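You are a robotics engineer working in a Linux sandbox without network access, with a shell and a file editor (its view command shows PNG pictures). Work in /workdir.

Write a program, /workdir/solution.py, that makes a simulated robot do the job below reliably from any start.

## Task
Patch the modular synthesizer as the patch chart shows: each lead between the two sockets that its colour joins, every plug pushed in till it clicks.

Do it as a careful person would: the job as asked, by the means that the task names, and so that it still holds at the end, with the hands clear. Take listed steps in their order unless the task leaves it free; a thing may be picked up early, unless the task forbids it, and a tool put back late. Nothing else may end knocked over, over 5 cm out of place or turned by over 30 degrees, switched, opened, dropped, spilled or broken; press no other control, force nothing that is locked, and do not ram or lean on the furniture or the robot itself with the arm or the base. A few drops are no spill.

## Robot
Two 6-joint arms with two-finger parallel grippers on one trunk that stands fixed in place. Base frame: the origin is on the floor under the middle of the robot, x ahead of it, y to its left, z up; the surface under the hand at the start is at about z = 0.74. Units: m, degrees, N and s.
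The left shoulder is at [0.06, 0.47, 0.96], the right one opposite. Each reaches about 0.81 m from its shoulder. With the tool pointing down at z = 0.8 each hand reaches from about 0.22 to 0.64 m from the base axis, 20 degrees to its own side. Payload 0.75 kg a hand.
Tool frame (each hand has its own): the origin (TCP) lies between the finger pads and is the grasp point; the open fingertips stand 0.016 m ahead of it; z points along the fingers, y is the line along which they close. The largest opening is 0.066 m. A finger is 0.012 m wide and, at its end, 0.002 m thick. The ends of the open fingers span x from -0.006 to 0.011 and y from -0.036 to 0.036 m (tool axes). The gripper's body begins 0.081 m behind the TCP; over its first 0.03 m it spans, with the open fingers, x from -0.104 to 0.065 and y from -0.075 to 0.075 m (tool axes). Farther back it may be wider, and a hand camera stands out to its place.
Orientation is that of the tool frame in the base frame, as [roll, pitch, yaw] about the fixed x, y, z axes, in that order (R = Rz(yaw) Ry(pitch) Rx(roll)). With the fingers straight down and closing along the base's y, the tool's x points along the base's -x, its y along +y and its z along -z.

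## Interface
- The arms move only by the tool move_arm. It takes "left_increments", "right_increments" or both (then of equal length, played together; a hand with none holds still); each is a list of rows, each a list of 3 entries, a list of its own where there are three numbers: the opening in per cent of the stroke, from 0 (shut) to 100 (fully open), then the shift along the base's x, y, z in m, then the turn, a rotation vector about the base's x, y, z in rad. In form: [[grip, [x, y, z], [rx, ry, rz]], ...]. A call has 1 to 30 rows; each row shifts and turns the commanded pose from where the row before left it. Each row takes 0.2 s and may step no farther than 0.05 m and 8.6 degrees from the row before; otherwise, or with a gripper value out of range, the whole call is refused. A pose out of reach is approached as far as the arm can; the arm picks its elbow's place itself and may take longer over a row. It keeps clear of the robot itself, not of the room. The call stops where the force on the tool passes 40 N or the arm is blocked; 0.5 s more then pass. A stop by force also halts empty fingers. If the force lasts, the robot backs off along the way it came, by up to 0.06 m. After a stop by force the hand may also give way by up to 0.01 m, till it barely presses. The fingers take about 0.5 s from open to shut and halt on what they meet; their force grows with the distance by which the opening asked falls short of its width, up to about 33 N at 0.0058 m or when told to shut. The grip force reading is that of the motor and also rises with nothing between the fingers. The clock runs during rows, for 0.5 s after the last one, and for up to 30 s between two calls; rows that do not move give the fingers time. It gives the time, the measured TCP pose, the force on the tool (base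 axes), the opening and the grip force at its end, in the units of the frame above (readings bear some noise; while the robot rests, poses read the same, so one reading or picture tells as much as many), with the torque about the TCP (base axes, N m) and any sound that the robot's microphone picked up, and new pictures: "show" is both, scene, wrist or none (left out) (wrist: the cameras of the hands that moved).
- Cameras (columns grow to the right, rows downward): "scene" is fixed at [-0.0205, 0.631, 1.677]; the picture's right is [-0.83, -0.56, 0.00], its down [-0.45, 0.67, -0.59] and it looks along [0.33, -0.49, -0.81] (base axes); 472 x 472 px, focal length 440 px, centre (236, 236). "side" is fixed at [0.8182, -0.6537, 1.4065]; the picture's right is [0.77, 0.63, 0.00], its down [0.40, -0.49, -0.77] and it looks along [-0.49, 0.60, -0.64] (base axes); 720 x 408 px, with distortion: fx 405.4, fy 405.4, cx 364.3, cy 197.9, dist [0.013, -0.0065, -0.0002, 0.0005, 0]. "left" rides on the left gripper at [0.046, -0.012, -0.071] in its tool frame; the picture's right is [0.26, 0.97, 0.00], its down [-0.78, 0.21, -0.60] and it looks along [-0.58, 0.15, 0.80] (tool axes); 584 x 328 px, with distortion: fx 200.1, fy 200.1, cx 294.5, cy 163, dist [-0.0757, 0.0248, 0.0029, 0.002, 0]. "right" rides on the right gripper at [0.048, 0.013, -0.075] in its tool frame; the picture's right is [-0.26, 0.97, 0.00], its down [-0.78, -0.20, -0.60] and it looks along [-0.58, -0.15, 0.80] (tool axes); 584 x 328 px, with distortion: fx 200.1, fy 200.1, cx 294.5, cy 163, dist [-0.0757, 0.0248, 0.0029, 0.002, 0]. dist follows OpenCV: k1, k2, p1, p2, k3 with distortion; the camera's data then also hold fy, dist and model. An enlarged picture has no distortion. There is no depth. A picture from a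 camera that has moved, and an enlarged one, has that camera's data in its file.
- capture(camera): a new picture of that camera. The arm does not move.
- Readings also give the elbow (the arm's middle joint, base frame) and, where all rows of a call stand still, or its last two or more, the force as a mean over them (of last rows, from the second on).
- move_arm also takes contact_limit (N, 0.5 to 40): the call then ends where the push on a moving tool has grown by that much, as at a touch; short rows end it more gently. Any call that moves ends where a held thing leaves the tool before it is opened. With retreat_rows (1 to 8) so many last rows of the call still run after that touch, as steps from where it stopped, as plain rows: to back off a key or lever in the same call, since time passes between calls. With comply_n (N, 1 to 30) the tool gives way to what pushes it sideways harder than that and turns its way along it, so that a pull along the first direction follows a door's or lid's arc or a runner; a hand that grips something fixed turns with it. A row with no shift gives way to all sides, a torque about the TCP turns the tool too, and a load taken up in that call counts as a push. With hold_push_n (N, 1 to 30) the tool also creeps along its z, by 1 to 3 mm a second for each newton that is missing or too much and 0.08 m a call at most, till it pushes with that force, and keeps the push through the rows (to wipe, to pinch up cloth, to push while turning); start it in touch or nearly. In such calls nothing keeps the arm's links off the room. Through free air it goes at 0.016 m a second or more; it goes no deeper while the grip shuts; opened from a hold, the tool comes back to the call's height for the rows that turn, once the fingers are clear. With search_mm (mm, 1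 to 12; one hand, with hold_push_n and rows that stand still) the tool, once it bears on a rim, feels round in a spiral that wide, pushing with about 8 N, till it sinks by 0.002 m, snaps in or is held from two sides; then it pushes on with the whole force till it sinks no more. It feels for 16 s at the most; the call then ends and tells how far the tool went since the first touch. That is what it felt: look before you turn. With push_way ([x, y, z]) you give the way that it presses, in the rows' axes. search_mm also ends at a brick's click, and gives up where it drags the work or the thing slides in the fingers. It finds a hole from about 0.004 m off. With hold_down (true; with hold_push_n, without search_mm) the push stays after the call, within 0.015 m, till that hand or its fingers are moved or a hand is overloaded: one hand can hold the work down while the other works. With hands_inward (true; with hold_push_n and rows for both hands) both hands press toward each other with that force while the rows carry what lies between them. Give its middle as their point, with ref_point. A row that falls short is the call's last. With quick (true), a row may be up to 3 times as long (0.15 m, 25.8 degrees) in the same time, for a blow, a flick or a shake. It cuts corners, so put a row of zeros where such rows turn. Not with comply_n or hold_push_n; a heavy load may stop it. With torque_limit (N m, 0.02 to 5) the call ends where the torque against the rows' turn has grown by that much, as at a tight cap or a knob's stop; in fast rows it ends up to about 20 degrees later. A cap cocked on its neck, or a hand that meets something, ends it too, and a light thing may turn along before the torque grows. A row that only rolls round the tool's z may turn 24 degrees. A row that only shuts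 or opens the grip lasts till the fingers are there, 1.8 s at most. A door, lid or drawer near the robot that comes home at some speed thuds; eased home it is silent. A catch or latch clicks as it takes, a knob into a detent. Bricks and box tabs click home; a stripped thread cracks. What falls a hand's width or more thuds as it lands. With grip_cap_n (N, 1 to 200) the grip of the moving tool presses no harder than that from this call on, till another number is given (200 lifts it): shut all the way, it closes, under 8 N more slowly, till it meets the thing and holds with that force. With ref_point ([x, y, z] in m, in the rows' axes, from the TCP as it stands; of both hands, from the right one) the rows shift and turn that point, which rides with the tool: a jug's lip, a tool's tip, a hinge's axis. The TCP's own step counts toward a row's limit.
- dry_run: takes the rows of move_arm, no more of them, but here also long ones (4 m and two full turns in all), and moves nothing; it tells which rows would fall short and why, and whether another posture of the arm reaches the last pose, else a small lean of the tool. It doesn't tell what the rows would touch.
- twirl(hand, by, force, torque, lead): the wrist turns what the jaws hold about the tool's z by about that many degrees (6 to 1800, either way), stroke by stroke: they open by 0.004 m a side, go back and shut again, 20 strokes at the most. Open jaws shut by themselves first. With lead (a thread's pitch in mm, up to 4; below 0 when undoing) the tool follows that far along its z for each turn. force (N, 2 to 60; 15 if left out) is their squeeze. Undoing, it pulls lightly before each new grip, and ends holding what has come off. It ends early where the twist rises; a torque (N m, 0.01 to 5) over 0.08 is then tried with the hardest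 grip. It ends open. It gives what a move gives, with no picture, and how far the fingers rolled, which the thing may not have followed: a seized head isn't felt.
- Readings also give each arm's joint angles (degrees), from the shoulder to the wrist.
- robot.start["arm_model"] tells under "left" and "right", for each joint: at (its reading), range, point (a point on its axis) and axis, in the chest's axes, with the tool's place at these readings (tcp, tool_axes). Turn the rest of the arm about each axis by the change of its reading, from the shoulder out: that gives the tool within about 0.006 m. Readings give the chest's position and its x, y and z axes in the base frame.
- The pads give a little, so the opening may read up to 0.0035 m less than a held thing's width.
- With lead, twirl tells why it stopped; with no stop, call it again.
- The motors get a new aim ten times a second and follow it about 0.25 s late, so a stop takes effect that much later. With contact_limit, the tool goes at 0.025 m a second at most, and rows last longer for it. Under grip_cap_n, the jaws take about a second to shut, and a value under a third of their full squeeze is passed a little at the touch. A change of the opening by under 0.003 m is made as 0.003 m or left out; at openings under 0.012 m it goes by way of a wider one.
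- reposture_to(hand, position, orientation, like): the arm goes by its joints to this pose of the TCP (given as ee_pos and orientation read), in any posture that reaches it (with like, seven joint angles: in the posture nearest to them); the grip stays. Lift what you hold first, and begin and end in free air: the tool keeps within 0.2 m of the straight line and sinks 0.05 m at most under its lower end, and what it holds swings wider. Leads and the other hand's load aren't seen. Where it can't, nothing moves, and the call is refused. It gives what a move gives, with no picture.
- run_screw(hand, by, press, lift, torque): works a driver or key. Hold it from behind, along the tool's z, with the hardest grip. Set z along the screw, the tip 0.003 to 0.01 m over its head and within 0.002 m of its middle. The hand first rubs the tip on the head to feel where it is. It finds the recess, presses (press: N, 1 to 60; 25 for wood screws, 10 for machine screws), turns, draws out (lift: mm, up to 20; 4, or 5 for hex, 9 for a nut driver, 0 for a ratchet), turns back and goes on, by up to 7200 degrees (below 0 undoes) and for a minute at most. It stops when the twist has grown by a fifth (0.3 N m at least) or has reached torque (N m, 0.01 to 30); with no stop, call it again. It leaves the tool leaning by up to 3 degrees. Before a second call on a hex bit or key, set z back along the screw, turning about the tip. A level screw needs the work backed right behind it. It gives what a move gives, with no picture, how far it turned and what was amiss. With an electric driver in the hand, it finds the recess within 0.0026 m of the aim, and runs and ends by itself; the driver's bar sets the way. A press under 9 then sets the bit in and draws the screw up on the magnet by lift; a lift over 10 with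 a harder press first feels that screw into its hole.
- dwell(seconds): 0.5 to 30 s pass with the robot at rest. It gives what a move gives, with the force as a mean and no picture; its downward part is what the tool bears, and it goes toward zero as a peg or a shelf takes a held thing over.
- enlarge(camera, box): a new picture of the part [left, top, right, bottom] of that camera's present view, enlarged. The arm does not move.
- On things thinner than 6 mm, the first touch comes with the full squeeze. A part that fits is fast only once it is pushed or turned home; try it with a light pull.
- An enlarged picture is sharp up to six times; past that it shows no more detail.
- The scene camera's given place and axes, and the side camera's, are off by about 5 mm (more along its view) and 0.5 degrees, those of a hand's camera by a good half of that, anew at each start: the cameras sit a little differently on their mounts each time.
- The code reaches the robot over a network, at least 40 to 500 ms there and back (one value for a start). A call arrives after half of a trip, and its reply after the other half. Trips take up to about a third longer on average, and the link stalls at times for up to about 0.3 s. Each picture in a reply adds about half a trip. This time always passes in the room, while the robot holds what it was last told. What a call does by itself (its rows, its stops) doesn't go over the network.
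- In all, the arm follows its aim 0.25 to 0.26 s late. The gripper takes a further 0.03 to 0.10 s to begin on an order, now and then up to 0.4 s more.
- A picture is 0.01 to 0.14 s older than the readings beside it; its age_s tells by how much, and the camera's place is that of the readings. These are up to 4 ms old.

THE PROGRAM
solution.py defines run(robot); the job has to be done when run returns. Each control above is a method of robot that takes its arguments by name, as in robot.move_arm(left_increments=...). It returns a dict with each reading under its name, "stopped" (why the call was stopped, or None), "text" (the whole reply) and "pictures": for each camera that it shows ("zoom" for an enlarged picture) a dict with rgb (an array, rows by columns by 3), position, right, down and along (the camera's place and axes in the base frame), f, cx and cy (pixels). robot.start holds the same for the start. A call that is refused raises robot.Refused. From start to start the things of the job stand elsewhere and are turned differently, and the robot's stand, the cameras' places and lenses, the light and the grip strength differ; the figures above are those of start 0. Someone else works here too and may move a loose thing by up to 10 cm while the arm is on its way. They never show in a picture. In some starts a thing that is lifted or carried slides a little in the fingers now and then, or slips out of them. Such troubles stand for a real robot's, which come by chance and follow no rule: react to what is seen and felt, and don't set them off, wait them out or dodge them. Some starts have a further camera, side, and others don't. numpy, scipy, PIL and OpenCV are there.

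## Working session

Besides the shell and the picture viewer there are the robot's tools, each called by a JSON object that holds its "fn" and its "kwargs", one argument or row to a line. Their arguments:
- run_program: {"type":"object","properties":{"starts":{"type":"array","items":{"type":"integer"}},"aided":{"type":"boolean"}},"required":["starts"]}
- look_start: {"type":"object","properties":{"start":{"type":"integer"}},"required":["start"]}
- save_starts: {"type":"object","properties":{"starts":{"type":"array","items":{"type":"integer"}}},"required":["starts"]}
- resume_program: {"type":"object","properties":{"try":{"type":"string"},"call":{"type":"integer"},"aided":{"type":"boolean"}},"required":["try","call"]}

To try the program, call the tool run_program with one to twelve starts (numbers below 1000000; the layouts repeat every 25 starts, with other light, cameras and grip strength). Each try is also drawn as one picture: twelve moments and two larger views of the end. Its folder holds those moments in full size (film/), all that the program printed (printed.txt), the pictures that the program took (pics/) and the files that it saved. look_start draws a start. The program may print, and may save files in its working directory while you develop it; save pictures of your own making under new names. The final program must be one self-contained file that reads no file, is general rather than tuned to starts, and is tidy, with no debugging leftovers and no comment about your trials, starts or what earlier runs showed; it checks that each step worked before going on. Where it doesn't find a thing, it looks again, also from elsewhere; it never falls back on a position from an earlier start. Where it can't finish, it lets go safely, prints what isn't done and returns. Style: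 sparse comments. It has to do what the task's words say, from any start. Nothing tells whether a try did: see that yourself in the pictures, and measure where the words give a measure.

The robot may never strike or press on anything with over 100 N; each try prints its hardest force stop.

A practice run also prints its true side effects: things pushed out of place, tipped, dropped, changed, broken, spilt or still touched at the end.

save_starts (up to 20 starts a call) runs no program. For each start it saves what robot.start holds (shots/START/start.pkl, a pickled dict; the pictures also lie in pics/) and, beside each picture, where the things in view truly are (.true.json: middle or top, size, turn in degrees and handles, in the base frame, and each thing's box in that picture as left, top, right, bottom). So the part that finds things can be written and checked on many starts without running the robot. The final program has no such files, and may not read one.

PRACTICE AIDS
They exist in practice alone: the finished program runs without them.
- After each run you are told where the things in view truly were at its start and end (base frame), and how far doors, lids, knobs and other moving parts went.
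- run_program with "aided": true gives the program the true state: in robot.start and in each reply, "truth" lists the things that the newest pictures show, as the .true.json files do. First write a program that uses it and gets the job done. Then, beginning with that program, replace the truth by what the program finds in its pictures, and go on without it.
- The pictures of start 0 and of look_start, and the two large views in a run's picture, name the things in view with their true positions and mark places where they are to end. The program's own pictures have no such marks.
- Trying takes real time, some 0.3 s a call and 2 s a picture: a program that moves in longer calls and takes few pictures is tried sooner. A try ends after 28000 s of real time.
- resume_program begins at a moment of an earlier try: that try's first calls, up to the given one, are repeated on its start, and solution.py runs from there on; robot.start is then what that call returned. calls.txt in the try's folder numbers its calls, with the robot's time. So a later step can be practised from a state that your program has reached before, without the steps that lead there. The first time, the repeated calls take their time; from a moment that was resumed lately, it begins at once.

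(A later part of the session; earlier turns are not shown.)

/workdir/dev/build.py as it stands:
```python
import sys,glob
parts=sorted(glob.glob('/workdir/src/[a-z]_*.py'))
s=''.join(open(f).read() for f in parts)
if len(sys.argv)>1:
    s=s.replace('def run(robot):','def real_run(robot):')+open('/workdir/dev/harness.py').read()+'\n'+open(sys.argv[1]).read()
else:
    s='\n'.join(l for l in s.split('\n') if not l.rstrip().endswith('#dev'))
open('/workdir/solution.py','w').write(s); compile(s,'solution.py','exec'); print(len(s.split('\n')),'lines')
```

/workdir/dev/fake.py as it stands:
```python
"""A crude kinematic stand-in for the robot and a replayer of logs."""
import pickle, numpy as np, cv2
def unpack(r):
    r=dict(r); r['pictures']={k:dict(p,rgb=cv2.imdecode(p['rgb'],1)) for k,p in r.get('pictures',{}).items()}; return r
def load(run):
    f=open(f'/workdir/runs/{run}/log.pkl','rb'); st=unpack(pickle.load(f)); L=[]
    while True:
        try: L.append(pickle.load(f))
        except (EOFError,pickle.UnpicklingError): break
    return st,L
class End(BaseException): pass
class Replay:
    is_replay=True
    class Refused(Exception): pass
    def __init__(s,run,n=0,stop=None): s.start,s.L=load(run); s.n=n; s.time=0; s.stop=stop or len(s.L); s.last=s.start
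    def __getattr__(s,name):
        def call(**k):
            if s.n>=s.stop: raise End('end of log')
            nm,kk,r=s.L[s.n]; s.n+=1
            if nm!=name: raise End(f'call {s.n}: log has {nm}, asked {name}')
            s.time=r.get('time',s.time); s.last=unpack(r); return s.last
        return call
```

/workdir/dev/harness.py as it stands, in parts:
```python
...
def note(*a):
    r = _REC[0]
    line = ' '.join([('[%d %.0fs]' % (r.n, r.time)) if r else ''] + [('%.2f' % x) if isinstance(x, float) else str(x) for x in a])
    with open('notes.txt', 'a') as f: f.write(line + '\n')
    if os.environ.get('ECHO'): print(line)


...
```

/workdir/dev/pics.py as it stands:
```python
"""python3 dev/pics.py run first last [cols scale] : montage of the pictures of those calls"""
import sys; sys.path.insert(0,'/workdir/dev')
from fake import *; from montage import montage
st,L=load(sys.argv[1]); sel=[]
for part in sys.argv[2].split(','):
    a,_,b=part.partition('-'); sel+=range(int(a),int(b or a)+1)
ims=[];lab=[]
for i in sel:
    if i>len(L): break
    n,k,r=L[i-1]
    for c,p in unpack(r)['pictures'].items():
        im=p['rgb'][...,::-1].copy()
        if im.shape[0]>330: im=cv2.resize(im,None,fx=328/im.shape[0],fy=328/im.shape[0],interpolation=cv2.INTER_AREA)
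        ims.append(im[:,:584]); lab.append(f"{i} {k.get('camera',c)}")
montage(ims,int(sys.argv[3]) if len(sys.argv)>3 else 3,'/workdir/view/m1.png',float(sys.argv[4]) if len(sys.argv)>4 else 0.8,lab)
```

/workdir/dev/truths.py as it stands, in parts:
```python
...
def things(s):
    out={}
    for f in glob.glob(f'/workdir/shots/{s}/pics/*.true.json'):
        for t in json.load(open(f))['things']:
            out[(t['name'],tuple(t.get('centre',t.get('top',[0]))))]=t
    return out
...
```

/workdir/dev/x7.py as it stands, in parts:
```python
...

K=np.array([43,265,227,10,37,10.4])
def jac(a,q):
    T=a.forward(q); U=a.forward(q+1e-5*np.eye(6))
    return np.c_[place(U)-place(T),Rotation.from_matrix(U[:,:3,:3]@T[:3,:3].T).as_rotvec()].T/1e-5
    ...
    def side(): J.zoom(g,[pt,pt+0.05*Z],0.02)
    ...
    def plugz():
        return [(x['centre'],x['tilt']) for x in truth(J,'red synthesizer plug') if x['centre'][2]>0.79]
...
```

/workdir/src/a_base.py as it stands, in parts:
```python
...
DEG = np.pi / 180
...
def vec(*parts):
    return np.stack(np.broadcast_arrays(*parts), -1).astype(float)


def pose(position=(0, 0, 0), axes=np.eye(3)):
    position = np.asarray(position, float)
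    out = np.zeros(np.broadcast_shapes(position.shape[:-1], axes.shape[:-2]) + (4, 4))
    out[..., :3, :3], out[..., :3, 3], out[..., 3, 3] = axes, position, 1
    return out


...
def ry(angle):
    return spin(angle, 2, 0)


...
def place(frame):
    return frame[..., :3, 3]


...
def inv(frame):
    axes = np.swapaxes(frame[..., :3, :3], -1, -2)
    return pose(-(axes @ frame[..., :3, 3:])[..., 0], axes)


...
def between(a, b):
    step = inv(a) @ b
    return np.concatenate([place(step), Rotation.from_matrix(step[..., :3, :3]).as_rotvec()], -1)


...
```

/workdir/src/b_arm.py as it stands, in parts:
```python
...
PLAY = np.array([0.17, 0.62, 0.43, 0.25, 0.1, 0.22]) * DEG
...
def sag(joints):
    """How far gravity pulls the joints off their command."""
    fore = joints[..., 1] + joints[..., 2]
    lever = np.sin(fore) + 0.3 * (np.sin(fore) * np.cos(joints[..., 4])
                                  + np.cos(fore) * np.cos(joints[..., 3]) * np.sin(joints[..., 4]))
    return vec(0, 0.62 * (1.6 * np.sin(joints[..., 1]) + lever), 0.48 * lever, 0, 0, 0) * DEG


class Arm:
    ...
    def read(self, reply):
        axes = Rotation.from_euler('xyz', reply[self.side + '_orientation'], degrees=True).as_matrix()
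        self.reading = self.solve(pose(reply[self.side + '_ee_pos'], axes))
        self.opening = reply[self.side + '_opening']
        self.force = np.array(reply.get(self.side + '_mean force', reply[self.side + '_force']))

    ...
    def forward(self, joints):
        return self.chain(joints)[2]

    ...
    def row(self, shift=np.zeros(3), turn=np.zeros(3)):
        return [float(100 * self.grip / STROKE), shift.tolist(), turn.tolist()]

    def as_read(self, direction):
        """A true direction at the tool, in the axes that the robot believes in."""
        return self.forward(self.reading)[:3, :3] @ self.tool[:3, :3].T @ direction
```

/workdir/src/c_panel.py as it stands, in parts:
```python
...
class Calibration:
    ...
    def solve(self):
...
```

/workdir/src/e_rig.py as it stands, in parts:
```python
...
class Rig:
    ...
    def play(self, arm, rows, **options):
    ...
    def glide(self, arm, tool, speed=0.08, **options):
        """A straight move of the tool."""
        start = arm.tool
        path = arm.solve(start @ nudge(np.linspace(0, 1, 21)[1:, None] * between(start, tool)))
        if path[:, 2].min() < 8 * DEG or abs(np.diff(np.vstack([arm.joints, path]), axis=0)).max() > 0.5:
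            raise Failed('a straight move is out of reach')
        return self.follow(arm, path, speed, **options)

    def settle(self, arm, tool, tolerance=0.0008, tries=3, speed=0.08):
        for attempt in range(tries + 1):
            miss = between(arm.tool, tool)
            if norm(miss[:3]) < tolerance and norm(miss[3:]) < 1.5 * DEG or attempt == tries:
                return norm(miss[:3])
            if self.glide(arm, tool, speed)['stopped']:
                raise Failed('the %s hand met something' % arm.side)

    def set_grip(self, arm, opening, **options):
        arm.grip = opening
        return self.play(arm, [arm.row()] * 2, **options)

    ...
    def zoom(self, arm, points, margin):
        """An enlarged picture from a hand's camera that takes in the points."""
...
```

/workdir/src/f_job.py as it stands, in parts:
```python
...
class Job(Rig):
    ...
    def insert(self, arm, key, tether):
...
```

```bash
cd /workdir && python3 - <<'EOF'
s=open('dev/x7.py').read()
head=s.split('    for F in (3,5')[0]
open('dev/h7.py','w').write(head)
open('dev/x8.py','w').write(head+'''
    for F in (8,12,12,16,16,20,20,24,24):
        try:
            rep=J.play(a,[a.row()]*8,hold_push_n=F,comply_n=1,push_way=a.as_read(-Z).tolist())
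        except robot.Refused as e:
            note('refused',e); break
        side()
        note(F,'at',(place(a.tool)-place(home))*1000,between(home,a.tool)[3:]/DEG,a.force,rep['left_force'],rep['left_torque'],plugz())
        if rep['stopped']: break
''')
EOF
python3 dev/build.py dev/x8.py
python3 - <<'EOF'
import re,numpy as np
E=[];T=[]
for l in open('/workdir/runs/009_start11/notes.txt'):
    m=re.search(r'e \[(.*?)\] tau \[(.*?)\]',l)
    if m: E.append([float(x) for x in m[1].split()]); T.append([float(x) for x in m[2].split()])
E=np.radians(E);T=np.array(T)
for j in range(6):
    p=np.polyfit(E[:,j],T[:,j],1); print(j,p,np.std(np.polyval(p,E[:,j])-T[:,j]))
EOF
```

```text
1182 lines
0 [41.35711331 -0.25843134] 0.2923391744812887
1 [232.04397891  -1.00233791] 0.5032591565610589
2 [ 2.53121108e+02 -1.25588588e-01] 0.6236917818985099
3 [40.48464203 -0.0514932 ] 0.192460906603268
4 [89.46677322 -0.15594111] 0.48548331290788543
5 [ 1.32708863 -0.14666234] 0.10441573224921265
```

{"fn": "resume_program", "kwargs": {
  "try": "008_start11",
  "call": 65,
  "aided": true
}}

```text
start 11: the program ran to its end; ended at 174 s after 19 calls; force stops 0; side effects: ms red lead a is still touched; ms red lead is still touched; picture: runs/010_start11/film.png
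truly, at the start (base frame, m): red synthesizer lead middle [0.395, -0.345, 0.743]; red synthesizer plug middle [0.508, -0.253, 0.747], turned 118.0 degrees; red synthesizer plug middle [0.534, -0.288, 0.747], turned 123.0 degrees; yellow synthesizer lead middle [0.268, 0.423, 0.743]; yellow synthesizer plug middle [0.401, 0.358, 0.747], turned 55.0 degrees; yellow synthesizer plug middle [0.376, 0.321, 0.747], turned 55.0 degrees; blue synthesizer lead middle [0.359, -0.357, 0.745]; blue synthesizer plug middle [0.505, -0.388, 0.748], turned 70.0 degrees; blue synthesizer plug middle [0.484, -0.437, 0.747], turned 68.0 degrees; green synthesizer lead middle [0.419, 0.493, 0.743]; green synthesizer plug middle [0.558, 0.44, 0.747], turned 61.0 degrees; green synthesizer plug middle [0.537, 0.402, 0.747], turned 61.0 degrees; orange synthesizer lead middle [0.34, 0.28, 0.743]; orange synthesizer plug middle [0.488, 0.29, 0.747], turned 85.0 degrees; orange synthesizer plug middle [0.485, 0.246, 0.747], turned 85.0 degrees; modular synthesizer middle [0.449, 0.014, 0.771], turned -85.0 degrees
truly, at the end (base frame, m): red synthesizer lead middle [0.446, -0.037, 0.841]; red synthesizer plug middle [0.459, 0.148, 0.808], turned 100.0 degrees; red synthesizer plug middle [0.515, -0.243, 0.753], turned 73.0 degrees; yellow synthesizer lead middle [0.268, 0.423, 0.743]; yellow synthesizer plug middle [0.401, 0.358, 0.747], turned 55.0 degrees; blue synthesizer lead middle [0.467, -0.262, 0.755]; blue synthesizer plug middle [0.509, -0.398, 0.748], turned 0.0 degrees; blue synthesizer plug middle [0.451, -0.415, 0.748], turned 10.0 degrees; green synthesizer lead middle [0.419, 0.493, 0.743]; green synthesizer plug middle [0.558, 0.44, 0.747], turned 61.0 degrees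; green synthesizer plug middle [0.537, 0.402, 0.747], turned 61.0 degrees; orange synthesizer lead middle [0.34, 0.28, 0.743]; orange synthesizer plug middle [0.488, 0.29, 0.747], turned 85.0 degrees; orange synthesizer plug middle [0.485, 0.246, 0.747], turned 85.0 degrees; modular keys knob middle [0.5, 0.152, 0.807], turned to 0.0 degrees (shut -135.0, open 135.0); modular oscillator knob middle [0.506, 0.086, 0.807], turned to 0.0 degrees (shut -135.0, open 135.0)
truly, parts that move: modular keys knob turns from -135 (shut) to 135 (open) degrees: -0 at the start, -0 to -0 on the way, 0 at the end; modular oscillator knob turns from -135 (shut) to 135 (open) degrees: 0 at the start, 0 to 0 on the way, 0 at the end
```

```bash
cd /workdir && cut -c1-330 runs/010_start11/notes.txt
```

```text
[3 155s] 8 at [ 2.25 -0.53 14.17] [ 0.3  -0.88 -0.11] [0.36 0.54 6.94] [-0.7, 1.1, 8.3] [0.19, 0.16, -0.03] [([0.46, 0.147, 0.824], 1)]
[5 157s] 12 at [ 2.09 -0.19 10.85] [ 0.28 -1.06 -0.24] [-2.75  3.03 12.39] [-2.3, 2.5, 13.4] [0.23, 0.2, -0.03] [([0.459, 0.147, 0.821], 1)]
[7 160s] 12 at [ 1.99 -0.19 10.86] [ 0.28 -1.06 -0.24] [-2.66  3.1  13.31] [-2.7, 2.8, 14.3] [0.22, 0.21, -0.01] [([0.459, 0.147, 0.821], 1)]
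[9 162s] 16 at [ 2.16 -0.39  9.98] [ 0.32 -1.35 -0.38] [-3.81  4.08 16.18] [-3.3, 3.4, 17.5] [0.23, 0.22, -0.03] [([0.459, 0.148, 0.82], 1)]
[11 164s] 16 at [ 2.15 -0.39  9.87] [ 0.36 -1.35 -0.29] [-3.17  4.01 16.69] [-3.2, 3.0, 16.7] [0.27, 0.18, -0.02] [([0.459, 0.148, 0.82], 1)]
[13 167s] 20 at [ 2.09 -0.24  8.99] [ 0.57 -1.93 -0.3 ] [-3.83  4.74 19.79] [-3.4, 5.3, 21.1] [0.34, 0.22, 0.01] [([0.459, 0.148, 0.819], 1)]
[15 169s] 20 at [ 1.9  -0.17  8.5 ] [ 0.75 -2.31 -0.34] [-2.76  4.7  20.04] [-2.8, 4.2, 20.1] [0.36, 0.2, -0.02] [([0.459, 0.148, 0.818], 1)]
[17 172s] 24 at [ 1.77 -0.06  6.69] [ 1.03 -2.89 -0.43] [-2.76  5.4  23.01] [-1.0, 4.6, 21.3] [0.35, 0.08, -0.02] [([0.459, 0.148, 0.817], 1)]
[18 174s] # None ['heard: snap']
[19 174s] 24 at [ 1.79  0.23 -2.08] [ 1.13 -2.94 -0.63] [-1.04  4.93 22.2 ] [-3.7, 7.0, 26.7] [0.4, 0.15, 0.03] [([0.459, 0.148, 0.808], 1)]
```

```bash
cd /workdir && python3 - <<'EOF'
head=open('dev/h7.py').read().replace('K=np.array([43,265,227,10,37,10.4])','K=np.array([43,235,250,40,90,20])')
open('dev/h7.py','w').write(head)
open('dev/x9.py','w').write(head+'''
    def push(F,n=8):
        rep=J.play(a,[a.row()]*n,hold_push_n=F,comply_n=1,push_way=a.as_read(-Z).tolist())
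        tau=-jac(a,a.reading).T@np.r_[rep['left_force'],rep['left_torque']]
        a.lead=-sag(a.joints)+tau/K
        side()
        note(F,'at',(place(a.tool)-place(home))*1000,between(home,a.tool)[3:]/DEG,rep['left_force'],rep['left_torque'],a.opening*1000,plugz())
        return rep
    def relax():
        A,B=a.forward(a.reading+a.lead),a.forward(a.reading-sag(a.joints)); a.lead=-sag(a.joints)
        sh=place(B)-place(A); tu=Rotation.from_matrix(B[:3,:3]@A[:3,:3].T).as_rotvec()
        rep=J.play(a,[a.row(sh/2,tu/2)]*2+[a.row()])
        note('relaxed',sh*1000,tu/DEG,'at',(place(a.tool)-place(home))*1000,rep['left_force'],rep['left_torque'])
    push(9); relax()
    plug=a.tool@a.hold
    J.set_grip(a,0.022); note('opened',(place(a.tool)-place(home))*1000)
    al=np.arctan2(a.hold[0,2],a.hold[2,2])
    tool=plug@inv(pose([0.0075,0,0.0163])@ry(al)@pose(0.0213*Z))
    J.settle(a,tool,0.001,2,0.04); side()
    J.set_grip(a,0); note('closed',a.opening*1000); side(); J.zoom(a,[pt,pt+0.05*Z],0.02)
    for F in (8,12,16,19,22,25,28,30):
        rep=push(F)
        if 'snap' in rep['text'] or rep['stopped']: break
    note(list(rep)); push(30)
    relax(); J.set_grip(a,0.022); side(); J.glide(a,pose(0.03*Z)@a.tool); side()
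''')
EOF
python3 dev/build.py dev/x9.py
```

```text
1198 lines
```

{"fn": "resume_program", "kwargs": {
  "try": "008_start11",
  "call": 65,
  "aided": true
}}

```text
start 11: the program ran to its end; ended at 188 s after 34 calls; force stops 0; side effects: ms red lead is still touched; picture: runs/011_start11/film.png
truly, at the start (base frame, m): red synthesizer lead middle [0.395, -0.345, 0.743]; red synthesizer plug middle [0.508, -0.253, 0.747], turned 118.0 degrees; red synthesizer plug middle [0.534, -0.288, 0.747], turned 123.0 degrees; yellow synthesizer lead middle [0.268, 0.423, 0.743]; yellow synthesizer plug middle [0.401, 0.358, 0.747], turned 55.0 degrees; yellow synthesizer plug middle [0.376, 0.321, 0.747], turned 55.0 degrees; blue synthesizer lead middle [0.359, -0.357, 0.745]; blue synthesizer plug middle [0.505, -0.388, 0.748], turned 70.0 degrees; blue synthesizer plug middle [0.484, -0.437, 0.747], turned 68.0 degrees; green synthesizer lead middle [0.419, 0.493, 0.743]; green synthesizer plug middle [0.558, 0.44, 0.747], turned 61.0 degrees; green synthesizer plug middle [0.537, 0.402, 0.747], turned 61.0 degrees; orange synthesizer lead middle [0.34, 0.28, 0.743]; orange synthesizer plug middle [0.488, 0.29, 0.747], turned 85.0 degrees; orange synthesizer plug middle [0.485, 0.246, 0.747], turned 85.0 degrees; modular synthesizer middle [0.449, 0.014, 0.771], turned -85.0 degrees
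truly, at the end (base frame, m): red synthesizer lead middle [0.465, -0.034, 0.852]; red synthesizer plug middle [0.459, 0.148, 0.808], turned 100.0 degrees; red synthesizer plug middle [0.515, -0.242, 0.753], turned 73.0 degrees; yellow synthesizer lead middle [0.268, 0.423, 0.743]; yellow synthesizer plug middle [0.401, 0.358, 0.747], turned 55.0 degrees; yellow synthesizer plug middle [0.376, 0.321, 0.747], turned 55.0 degrees; blue synthesizer lead middle [0.467, -0.262, 0.754]; blue synthesizer plug middle [0.509, -0.398, 0.748], turned 0.0 degrees; blue synthesizer plug middle [0.452, -0.415, 0.748], turned 10.0 degrees; green synthesizer lead middle [0.419, 0.493, 0.743]; green synthesizer plug middle [0.558, 0.44, 0.747], turned 61.0 degrees; green synthesizer plug middle [0.537, 0.402, 0.747], turned 61.0 degrees; orange synthesizer lead middle [0.34, 0.28, 0.743]; orange synthesizer plug middle [0.488, 0.29, 0.747], turned 85.0 degrees; orange synthesizer plug middle [0.485, 0.246, 0.747], turned 85.0 degrees; modular keys knob middle [0.5, 0.152, 0.807], turned to 0.0 degrees (shut -135.0, open 135.0)
truly, parts that move: modular keys knob turns from -135 (shut) to 135 (open) degrees: -0 at the start, -0 to -0 on the way, 0 at the end
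```

```bash
cd /workdir && cut -c1-530 runs/011_start11/notes.txt;  python3 dev/pics.py 011_start11 1-40 4 0.75
```

```text
[3 155s] 9 at [ 2.32 -0.58 12.96] [ 0.25 -0.86 -0.01] [-0.9, 1.4, 8.6] [0.2, 0.14, -0.03] 13.70 [([0.46, 0.147, 0.823], 1)]
[4 156s] relaxed [ 5.97 -0.2  11.17] [-0.56 -1.33 -0.16] at [ 2.22 -0.59 12.86] [-4.2, 3.3, 2.2] [-0.09, -0.03, -0.04]
[5 158s] opened [ 2.39 -0.63 12.97]
[9 162s] closed 6.20
[13 164s] 8 at [ 3.03 -0.44 42.38] [ 1.24 -1.73 -0.15] [-5.1, 3.6, 10.8] [0.3, 0.27, 0.01] 6.20 [([0.46, 0.147, 0.823], 2)]
[15 167s] 12 at [ 2.85 -0.3  42.42] [ 1.44 -2.24 -0.35] [-4.6, 5.0, 12.4] [0.27, 0.24, 0.0] 6.20 [([0.46, 0.147, 0.823], 2)]
[17 169s] 16 at [ 2.54  0.23 42.73] [ 1.55 -2.94 -0.53] [-3.2, 3.5, 15.2] [0.17, 0.05, -0.1] 6.20 [([0.46, 0.147, 0.823], 2)]
[19 172s] 19 at [ 1.05  0.29 39.37] [ 1.48 -3.2  -0.37] [-3.4, 3.8, 14.7] [0.2, -0.03, -0.06] 6.20 [([0.459, 0.147, 0.819], 1)]
[21 174s] 22 at [ 1.57 -0.   38.93] [ 1.52 -3.7  -0.48] [-0.8, 2.4, 21.6] [0.17, 0.08, 0.05] 6.20 [([0.459, 0.147, 0.819], 2)]
[23 176s] 25 at [ 1.21 -0.2  38.81] [ 1.39 -3.98 -0.36] [-2.4, 4.9, 25.5] [0.21, 0.13, -0.01] 6.20 [([0.459, 0.147, 0.819], 1)]
[25 179s] 28 at [ 1.04 -0.61 38.62] [ 0.98 -4.74 -0.19] [-4.4, 5.9, 32.4] [0.27, 0.13, 0.04] 6.20 [([0.459, 0.147, 0.819], 2)]
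[27 181s] 30 at [ 0.85 -0.68 37.87] [ 0.59 -5.22 -0.23] [-4.2, 7.0, 36.6] [0.35, 0.15, 0.04] 6.20 [([0.459, 0.147, 0.818], 2)]
[27 181s] ['stopped', 'text', 'time', 'left_ee_pos', 'left_orientation', 'left_force', 'left_mean force', 'left_torque', 'left_opening', 'left_grip_force', 'left_joint angles', 'left_elbow', 'right_ee_pos', 'right_orientation', 'right_force', 'right_mean force', 'right_torque', 'right_opening', 'right_grip_force', 'right_joint angles', 'right_elbow', "left joints allow a turn about the tool's z of", 'chest position', 'chest axes', 'truth', 'pictures']
[28 184s] # None ['heard: snap']
[29 184s] 30 at [ 0.11 -0.25 27.14] [ 0.05 -4.84 -0.21] [-3.8, 9.2, 35.0] [0.38, 0.14, -0.04] 6.20 [([0.459, 0.148, 0.808], 1)]
[30 185s] relaxed [35.34 10.52 45.55] [-2.54 -5.42  1.46] at [ 0.4  -0.3  27.16] [-4.2, -1.1, 2.9] [-0.07, 0.19, 0.01]
```

View /workdir/view/m1.png

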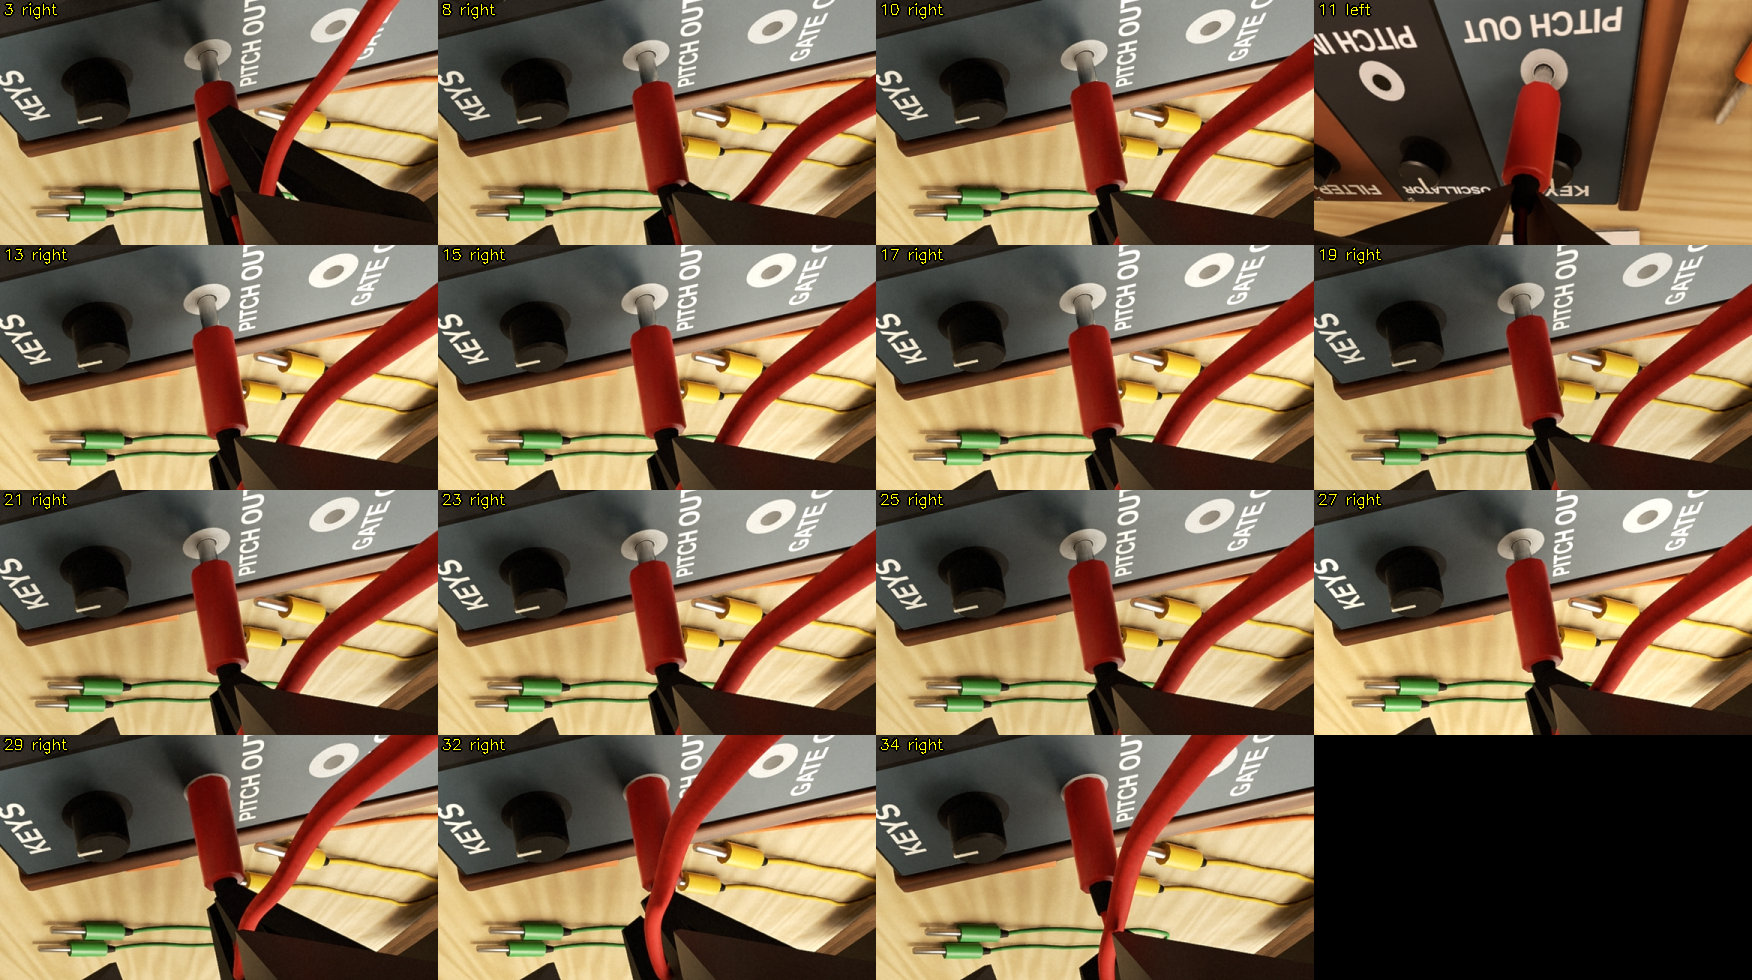

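```bash
cd /workdir && python3 - <<'EOF'
head=open('dev/h7.py').read()
open('dev/x10.py','w').write(head+'''
    def go(qs):
        nonlocal cmd
        P=a.forward(np.vstack([cmd,qs])); cmd=qs[-1]
        tu=Rotation.from_matrix(P[1:,:3,:3]@np.swapaxes(P[:-1,:3,:3],1,2)).as_rotvec()
        return J.play(a,[a.row(*s) for s in zip(np.diff(place(P),axis=0),tu)])
    for F in (4,6,6,8,8,10,10,12,12,14,14,16,16,18,18,20,20,22,22):
        depth=place(a.tool)[2]-place(home)[2]
        q=a.solve(pose((depth-0.001)*Z)@home); way=np.sign(a.solve(pose((depth-0.005)*Z)@home)-q)
        t=np.arange(1,13)*np.pi/4; rad=np.array([2,4,5,5,5,5,4,3,2.5,2,1,0])*0.8
        W=vec(rad*np.cos(t),rad*np.sin(t),-F,0,0,0)
        rep=go(q-a.offset-sag(q)+W@jac(a,q)/K+PLAY*way*[0,1,1,0,0,0]*0.8)
        side()
        note(F,'at',(place(a.tool)-place(home))*1000,between(home,a.tool)[3:]/DEG,rep['left_force'],rep['left_torque'],plugz())
        if rep['stopped'] or 'snap' in rep['text']: break
''')
EOF
python3 dev/build.py dev/x10.py
```

```text
1188 lines
```

{"fn": "resume_program", "kwargs": {
  "try": "008_start11",
  "call": 65,
  "aided": true
}}

```text
start 11: the program ran to its end; ended at 198 s after 29 calls; force stops 0; side effects: ms red lead a is still touched; ms red lead is still touched; picture: runs/012_start11/film.png
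truly, at the start (base frame, m): red synthesizer lead middle [0.395, -0.345, 0.743]; red synthesizer plug middle [0.508, -0.253, 0.747], turned 118.0 degrees; red synthesizer plug middle [0.534, -0.288, 0.747], turned 123.0 degrees; yellow synthesizer lead middle [0.268, 0.423, 0.743]; yellow synthesizer plug middle [0.401, 0.358, 0.747], turned 55.0 degrees; yellow synthesizer plug middle [0.376, 0.321, 0.747], turned 55.0 degrees; blue synthesizer lead middle [0.359, -0.357, 0.745]; blue synthesizer plug middle [0.505, -0.388, 0.748], turned 70.0 degrees; blue synthesizer plug middle [0.484, -0.437, 0.747], turned 68.0 degrees; green synthesizer lead middle [0.419, 0.493, 0.743]; green synthesizer plug middle [0.558, 0.44, 0.747], turned 61.0 degrees; green synthesizer plug middle [0.537, 0.402, 0.747], turned 61.0 degrees; orange synthesizer lead middle [0.34, 0.28, 0.743]; orange synthesizer plug middle [0.488, 0.29, 0.747], turned 85.0 degrees; orange synthesizer plug middle [0.485, 0.246, 0.747], turned 85.0 degrees; modular synthesizer middle [0.449, 0.014, 0.771], turned -85.0 degrees
truly, at the end (base frame, m): red synthesizer lead middle [0.451, -0.037, 0.84]; red synthesizer plug middle [0.459, 0.148, 0.808], turned 101.0 degrees; red synthesizer plug middle [0.515, -0.243, 0.753], turned 73.0 degrees; yellow synthesizer lead middle [0.268, 0.423, 0.743]; yellow synthesizer plug middle [0.401, 0.358, 0.747], turned 55.0 degrees; blue synthesizer lead middle [0.467, -0.262, 0.755]; blue synthesizer plug middle [0.509, -0.398, 0.748], turned 0.0 degrees; blue synthesizer plug middle [0.451, -0.415, 0.748], turned 10.0 degrees; green synthesizer lead middle [0.419, 0.493, 0.743]; green synthesizer plug middle [0.558, 0.44, 0.747], turned 61.0 degrees;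 green synthesizer plug middle [0.537, 0.402, 0.747], turned 61.0 degrees; orange synthesizer lead middle [0.34, 0.28, 0.743]; orange synthesizer plug middle [0.488, 0.29, 0.747], turned 85.0 degrees; orange synthesizer plug middle [0.485, 0.246, 0.747], turned 85.0 degrees; modular keys knob middle [0.5, 0.152, 0.807], turned to 0.0 degrees (shut -135.0, open 135.0); modular oscillator knob middle [0.506, 0.086, 0.807], turned to 0.0 degrees (shut -135.0, open 135.0)
truly, parts that move: modular keys knob turns from -135 (shut) to 135 (open) degrees: -0 at the start, -0 to -0 on the way, 0 at the end; modular oscillator knob turns from -135 (shut) to 135 (open) degrees: 0 at the start, 0 to 0 on the way, 0 at the end
```

```bash
cd /workdir && cut -c1-530 runs/012_start11/notes.txt
```

```text
[3 156s] 4 at [-1.53  0.34 19.9 ] [-0.11  0.27 -0.09] [0.5, -0.8, 1.2] [-0.11, -0.2, 0.02] [([0.457, 0.148, 0.829], 4)]
[5 159s] 6 at [-0.79  0.6  17.38] [ 0.1  -0.21 -0.11] [-1.1, 1.7, 7.4] [0.04, -0.08, 0.03] [([0.457, 0.148, 0.827], 3)]
[7 162s] 6 at [ 0.34  0.07 14.51] [ 0.12 -0.09 -0.1 ] [1.8, -1.8, 8.3] [-0.01, -0.01, 0.02] [([0.458, 0.148, 0.824], 1)]
[9 165s] 8 at [ 0.19  0.43 10.93] [ 0.08  0.11 -0.28] [1.9, -0.5, 6.7] [-0.17, -0.23, -0.02] [([0.458, 0.148, 0.821], 1)]
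[11 169s] 8 at [0.82 0.28 9.55] [ 0.15 -0.26 -0.13] [0.3, 0.2, 9.3] [-0.02, -0.16, 0.0] [([0.459, 0.148, 0.819], 1)]
[13 172s] 10 at [0.69 0.02 8.86] [-0.06 -0.08 -0.42] [-1.6, 1.6, 13.5] [-0.03, -0.19, -0.08] [([0.459, 0.148, 0.819], 1)]
[15 175s] 10 at [ 1.12 -0.02  8.33] [ 0.08 -0.17 -0.32] [0.5, 0.3, 11.8] [-0.12, -0.25, -0.02] [([0.459, 0.148, 0.818], 0)]
[17 178s] 12 at [ 1.08 -0.27  8.09] [-0.04 -0.37 -0.39] [-0.6, 0.7, 14.5] [-0.14, -0.18, 0.01] [([0.459, 0.148, 0.818], 1)]
[19 181s] 12 at [ 1.03 -0.1   7.82] [ 0.04 -0.07 -0.42] [2.0, -1.3, 15.6] [0.05, -0.06, 0.01] [([0.459, 0.148, 0.818], 0)]
[21 185s] 14 at [ 0.8  -0.16  7.53] [ 0.04 -0.16 -0.22] [2.9, -2.3, 16.2] [0.09, 0.04, -0.02] [([0.459, 0.148, 0.818], 1)]
[23 188s] 14 at [0.82 0.34 6.96] [ 0.13  0.04 -0.24] [-2.2, 2.0, 15.2] [-0.05, -0.25, -0.04] [([0.459, 0.148, 0.817], 1)]
[25 191s] 16 at [1.07 0.24 4.55] [ 0.02  0.05 -0.31] [0.6, 0.2, 17.5] [0.18, 0.04, 0.01] [([0.459, 0.148, 0.815], 1)]
[27 194s] 16 at [0.86 0.37 1.93] [-0.01 -0.04 -0.46] [0.7, 1.0, 16.0] [-0.17, -0.18, -0.08] [([0.459, 0.148, 0.813], 1)]
[28 198s] # None ['heard: snap']
[29 198s] 18 at [ 1.18  0.45 -2.34] [-0.1   0.08 -0.53] [1.4, -0.1, 18.3] [-0.06, -0.02, -0.14] [([0.459, 0.148, 0.808], 1)]
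```

```bash
cd /workdir && python3 - <<'EOF'
import pickle,numpy as np
np.set_printoptions(precision=2,suppress=True,linewidth=200)
L=pickle.load(open('dev/layouts.pkl','rb'))
print(type(L), str(L[0])[:1500])
EOF
cat dev/truths.py; python3 dev/pics.py 007_start11 24-30 3 1.0
```

```text
<class 'dict'> (np.float64(12.896636107034249), array([0.43, 0.03]), np.float64(-0.08726646259971647))
import json, glob, pickle, numpy as np
def things(s):
    out={}
    for f in glob.glob(f'/workdir/shots/{s}/pics/*.true.json'):
        for t in json.load(open(f))['things']:
            out[(t['name'],tuple(t.get('centre',t.get('top',[0]))))]=t
    return out
if __name__=='__main__':
    names=set()
    for s in range(25):
        T=things(s); st=pickle.load(open(f'/workdir/shots/{s}/start.pkl','rb'))
        print('start',s,list(st['pictures']),st['left_ee_pos'],st['right_ee_pos'],st['chest position'], st['arm_model']['left']['point'][1], 'f',st['pictures']['left']['f'],st['pictures']['left']['rgb'].shape)
        for k in sorted(T):
            t=T[k]; names.add(k[0])
            if 'lead' in k[0]: continue
            print('    ',k,t.get('yaw'),t.get('tilt'),t.get('size') if 'plug' not in k[0] else '')
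    print(names)
```

View /workdir/view/m1.png

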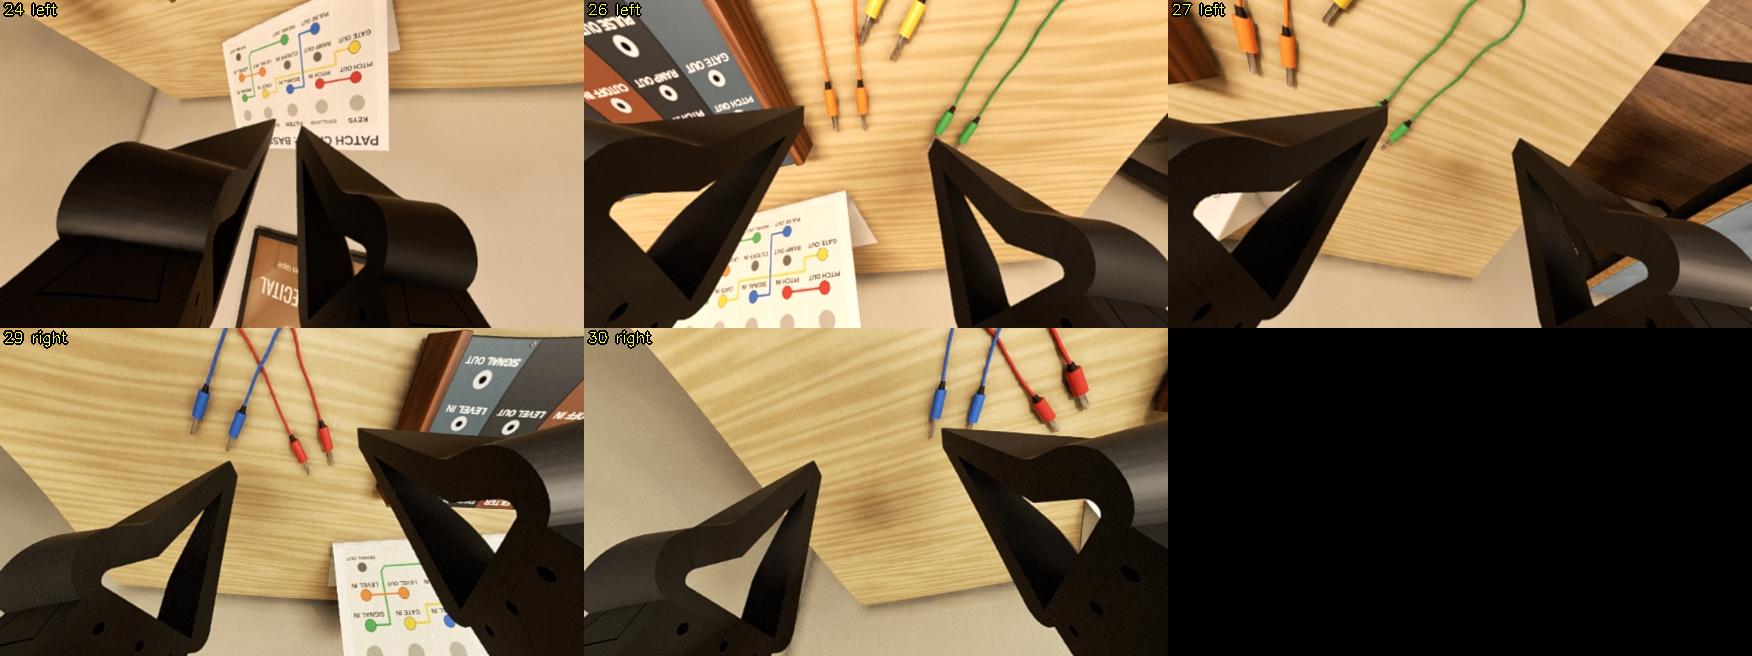

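```bash
cd /workdir && python3 - <<'EOF'
import sys; sys.path.insert(0,'dev')
from truths import *
for s in range(25):
    T=things(s); out=[]
    for c in ('orange','green','yellow','blue','red'):
        P=[t for k,t in T.items() if k[0]==c+' synthesizer plug']
        if P: m=np.mean([p['centre'] for p in P],0); out.append('%s %d %.2f %5.2f %4d'%(c[0],len(P),m[0],m[1],P[0]['yaw']-90))
        else: out.append(c[0]+' none'+' '*12)
    sy=[t for k,t in T.items() if k[0]=='modular synthesizer']
    print('%2d'%s,' | '.join(out),sy[0]['centre'][:2] if sy else '',sy[0]['yaw']+90 if sy else '')
EOF
```

```text
 0 o 2 0.56  0.28  -16 | g 2 0.52  0.51  -14 | y 2 0.44  0.41  -11 | b 2 0.56 -0.32   29 | r 2 0.49 -0.23   -7  
 1 o 2 0.53  0.17    6 | g 2 0.64  0.44  -31 | y 2 0.61  0.31   21 | b 2 0.58 -0.44   25 | r 2 0.62 -0.31   -3 [0.502, -0.073] 9.0
 2 o 2 0.61  0.24    0 | g 2 0.46  0.48  -34 | y 2 0.61  0.34    2 | b 2 0.47 -0.41  -28 | r 2 0.47 -0.26   13 [0.459, -0.001] 5.0
 3 o 2 0.48  0.18  -21 | g 2 0.55  0.32    4 | y 2 0.46  0.33   -2 | b 2 0.45 -0.45    4 | r 2 0.48 -0.33  -16  
 4 o 2 0.64  0.06   -8 | g 2 0.51  0.35   16 | y 2 0.58  0.26  -22 | b 2 0.60 -0.50   17 | r 2 0.57 -0.38   11  
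 5 o 2 0.56  0.27   34 | g 2 0.54  0.49    5 | y 2 0.67  0.32   22 | b 2 0.66 -0.39    3 | r 2 0.59 -0.28   -3 [0.504, -0.012] 13.0
 6 o 2 0.45  0.35   -4 | g 2 0.54  0.60  -20 | y 2 0.54  0.46   22 | b 2 0.61 -0.14  -27 | r 2 0.44 -0.17  -21 [0.482, 0.107] 6.0
 7 o 2 0.46  0.22  -38 | g 2 0.52  0.42   -7 | y 2 0.67  0.28   24 | b 2 0.44 -0.41  -31 | r 2 0.69 -0.27  -27 [0.498, -0.048] -15.0
 8 o 2 0.50  0.14    5 | g 2 0.44  0.39   -5 | y 2 0.52  0.26   -6 | b 2 0.49 -0.46  -19 | r 2 0.57 -0.37    5 [0.519, -0.103] 12.0
 9 o 2 0.55  0.19  -19 | g 2 0.47  0.40  -29 | y 2 0.43  0.26  -32 | b 2 0.56 -0.49   17 | r 2 0.53 -0.35    7  
10 o 2 0.54  0.30  -19 | g 2 0.50  0.46   15 | y 2 0.43  0.35    7 | b 2 0.54 -0.37   25 | r 2 0.60 -0.27    0  
11 o 2 0.49  0.27   -5 | g 2 0.55  0.42  -29 | y 2 0.39  0.34  -35 | b 2 0.49 -0.41  -20 | r 2 0.52 -0.27   28 [0.449, 0.014] 5.0
12 o 2 0.50  0.30    0 | g 2 0.54  0.50   35 | y 2 0.67  0.42   15 | b 2 0.52 -0.33  -16 | r 2 0.53 -0.22   10  
13 o 2 0.40  0.37   33 | g 2 0.53  0.56   30 | y 2 0.63  0.40  -20 | b 2 0.44 -0.28   21 | r 2 0.55 -0.18   11  
14 o 2 0.48  0.18    4 | g 2 0.44  0.36   12 | y 2 0.56  0.27   10 | b 2 0.56 -0.49   -4 | r 2 0.45 -0.37  -23  
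15 o 2 0.53  0.30  -16 | g 2 0.50  0.54   10 | y 2 0.60  0.42   22 | b 2 0.42 -0.30   16 | r 2 0.53 -0.22    4  
16 o 2 0.61  0.34   -9 | g 2 0.63  0.49  -25 | y 2 0.45  0.40   34 | b 2 0.65 -0.32    1 | r 2 0.60 -0.20   28 [0.532, 0.063] 4.0
17 o 2 0.54  0.17   13 | g 2 0.43  0.39   13 | y 2 0.58  0.25    4 | b 2 0.64 -0.45    7 | r 2 0.51 -0.37    8  
18 o 2 0.56  0.26   14 | g 2 0.63  0.41   39 | y 2 0.43  0.35    0 | b 2 0.49 -0.39   21 | r 2 0.49 -0.25    1  
19 o 2 0.54  0.26   -5 | g 2 0.58  0.44    4 | y 2 0.45  0.36  -29 | b 2 0.58 -0.38   13 | r 2 0.51 -0.28   20  
20 o 2 0.61  0.30  -30 | g 2 0.69  0.51   -7 | y 2 0.61  0.42    8 | b 2 0.65 -0.24   19 | r 2 0.47 -0.23   16 [0.496, 0.046] -5.0
21 o 2 0.53  0.13 -167 | g 2 0.61  0.33  -23 | y 2 0.51  0.24   17 | b 2 0.54 -0.47  -13 | r 2 0.56 -0.37    0  
22 o 2 0.54  0.29  -12 | g 2 0.59  0.45   -6 | y 2 0.42  0.34   38 | b 2 0.56 -0.39   -9 | r 2 0.50 -0.27    8  
23 o 2 0.59  0.19   -3 | g 2 0.45  0.36  -21 | y 2 0.48  0.24   -4 | b 2 0.53 -0.46  -31 | r 2 0.63 -0.34   34  
24 o 2 0.50  0.19    0 | g 2 0.47  0.39   17 | y 2 0.60  0.25   27 | b 2 0.42 -0.46  -17 | r 2 0.52 -0.34   19  
```

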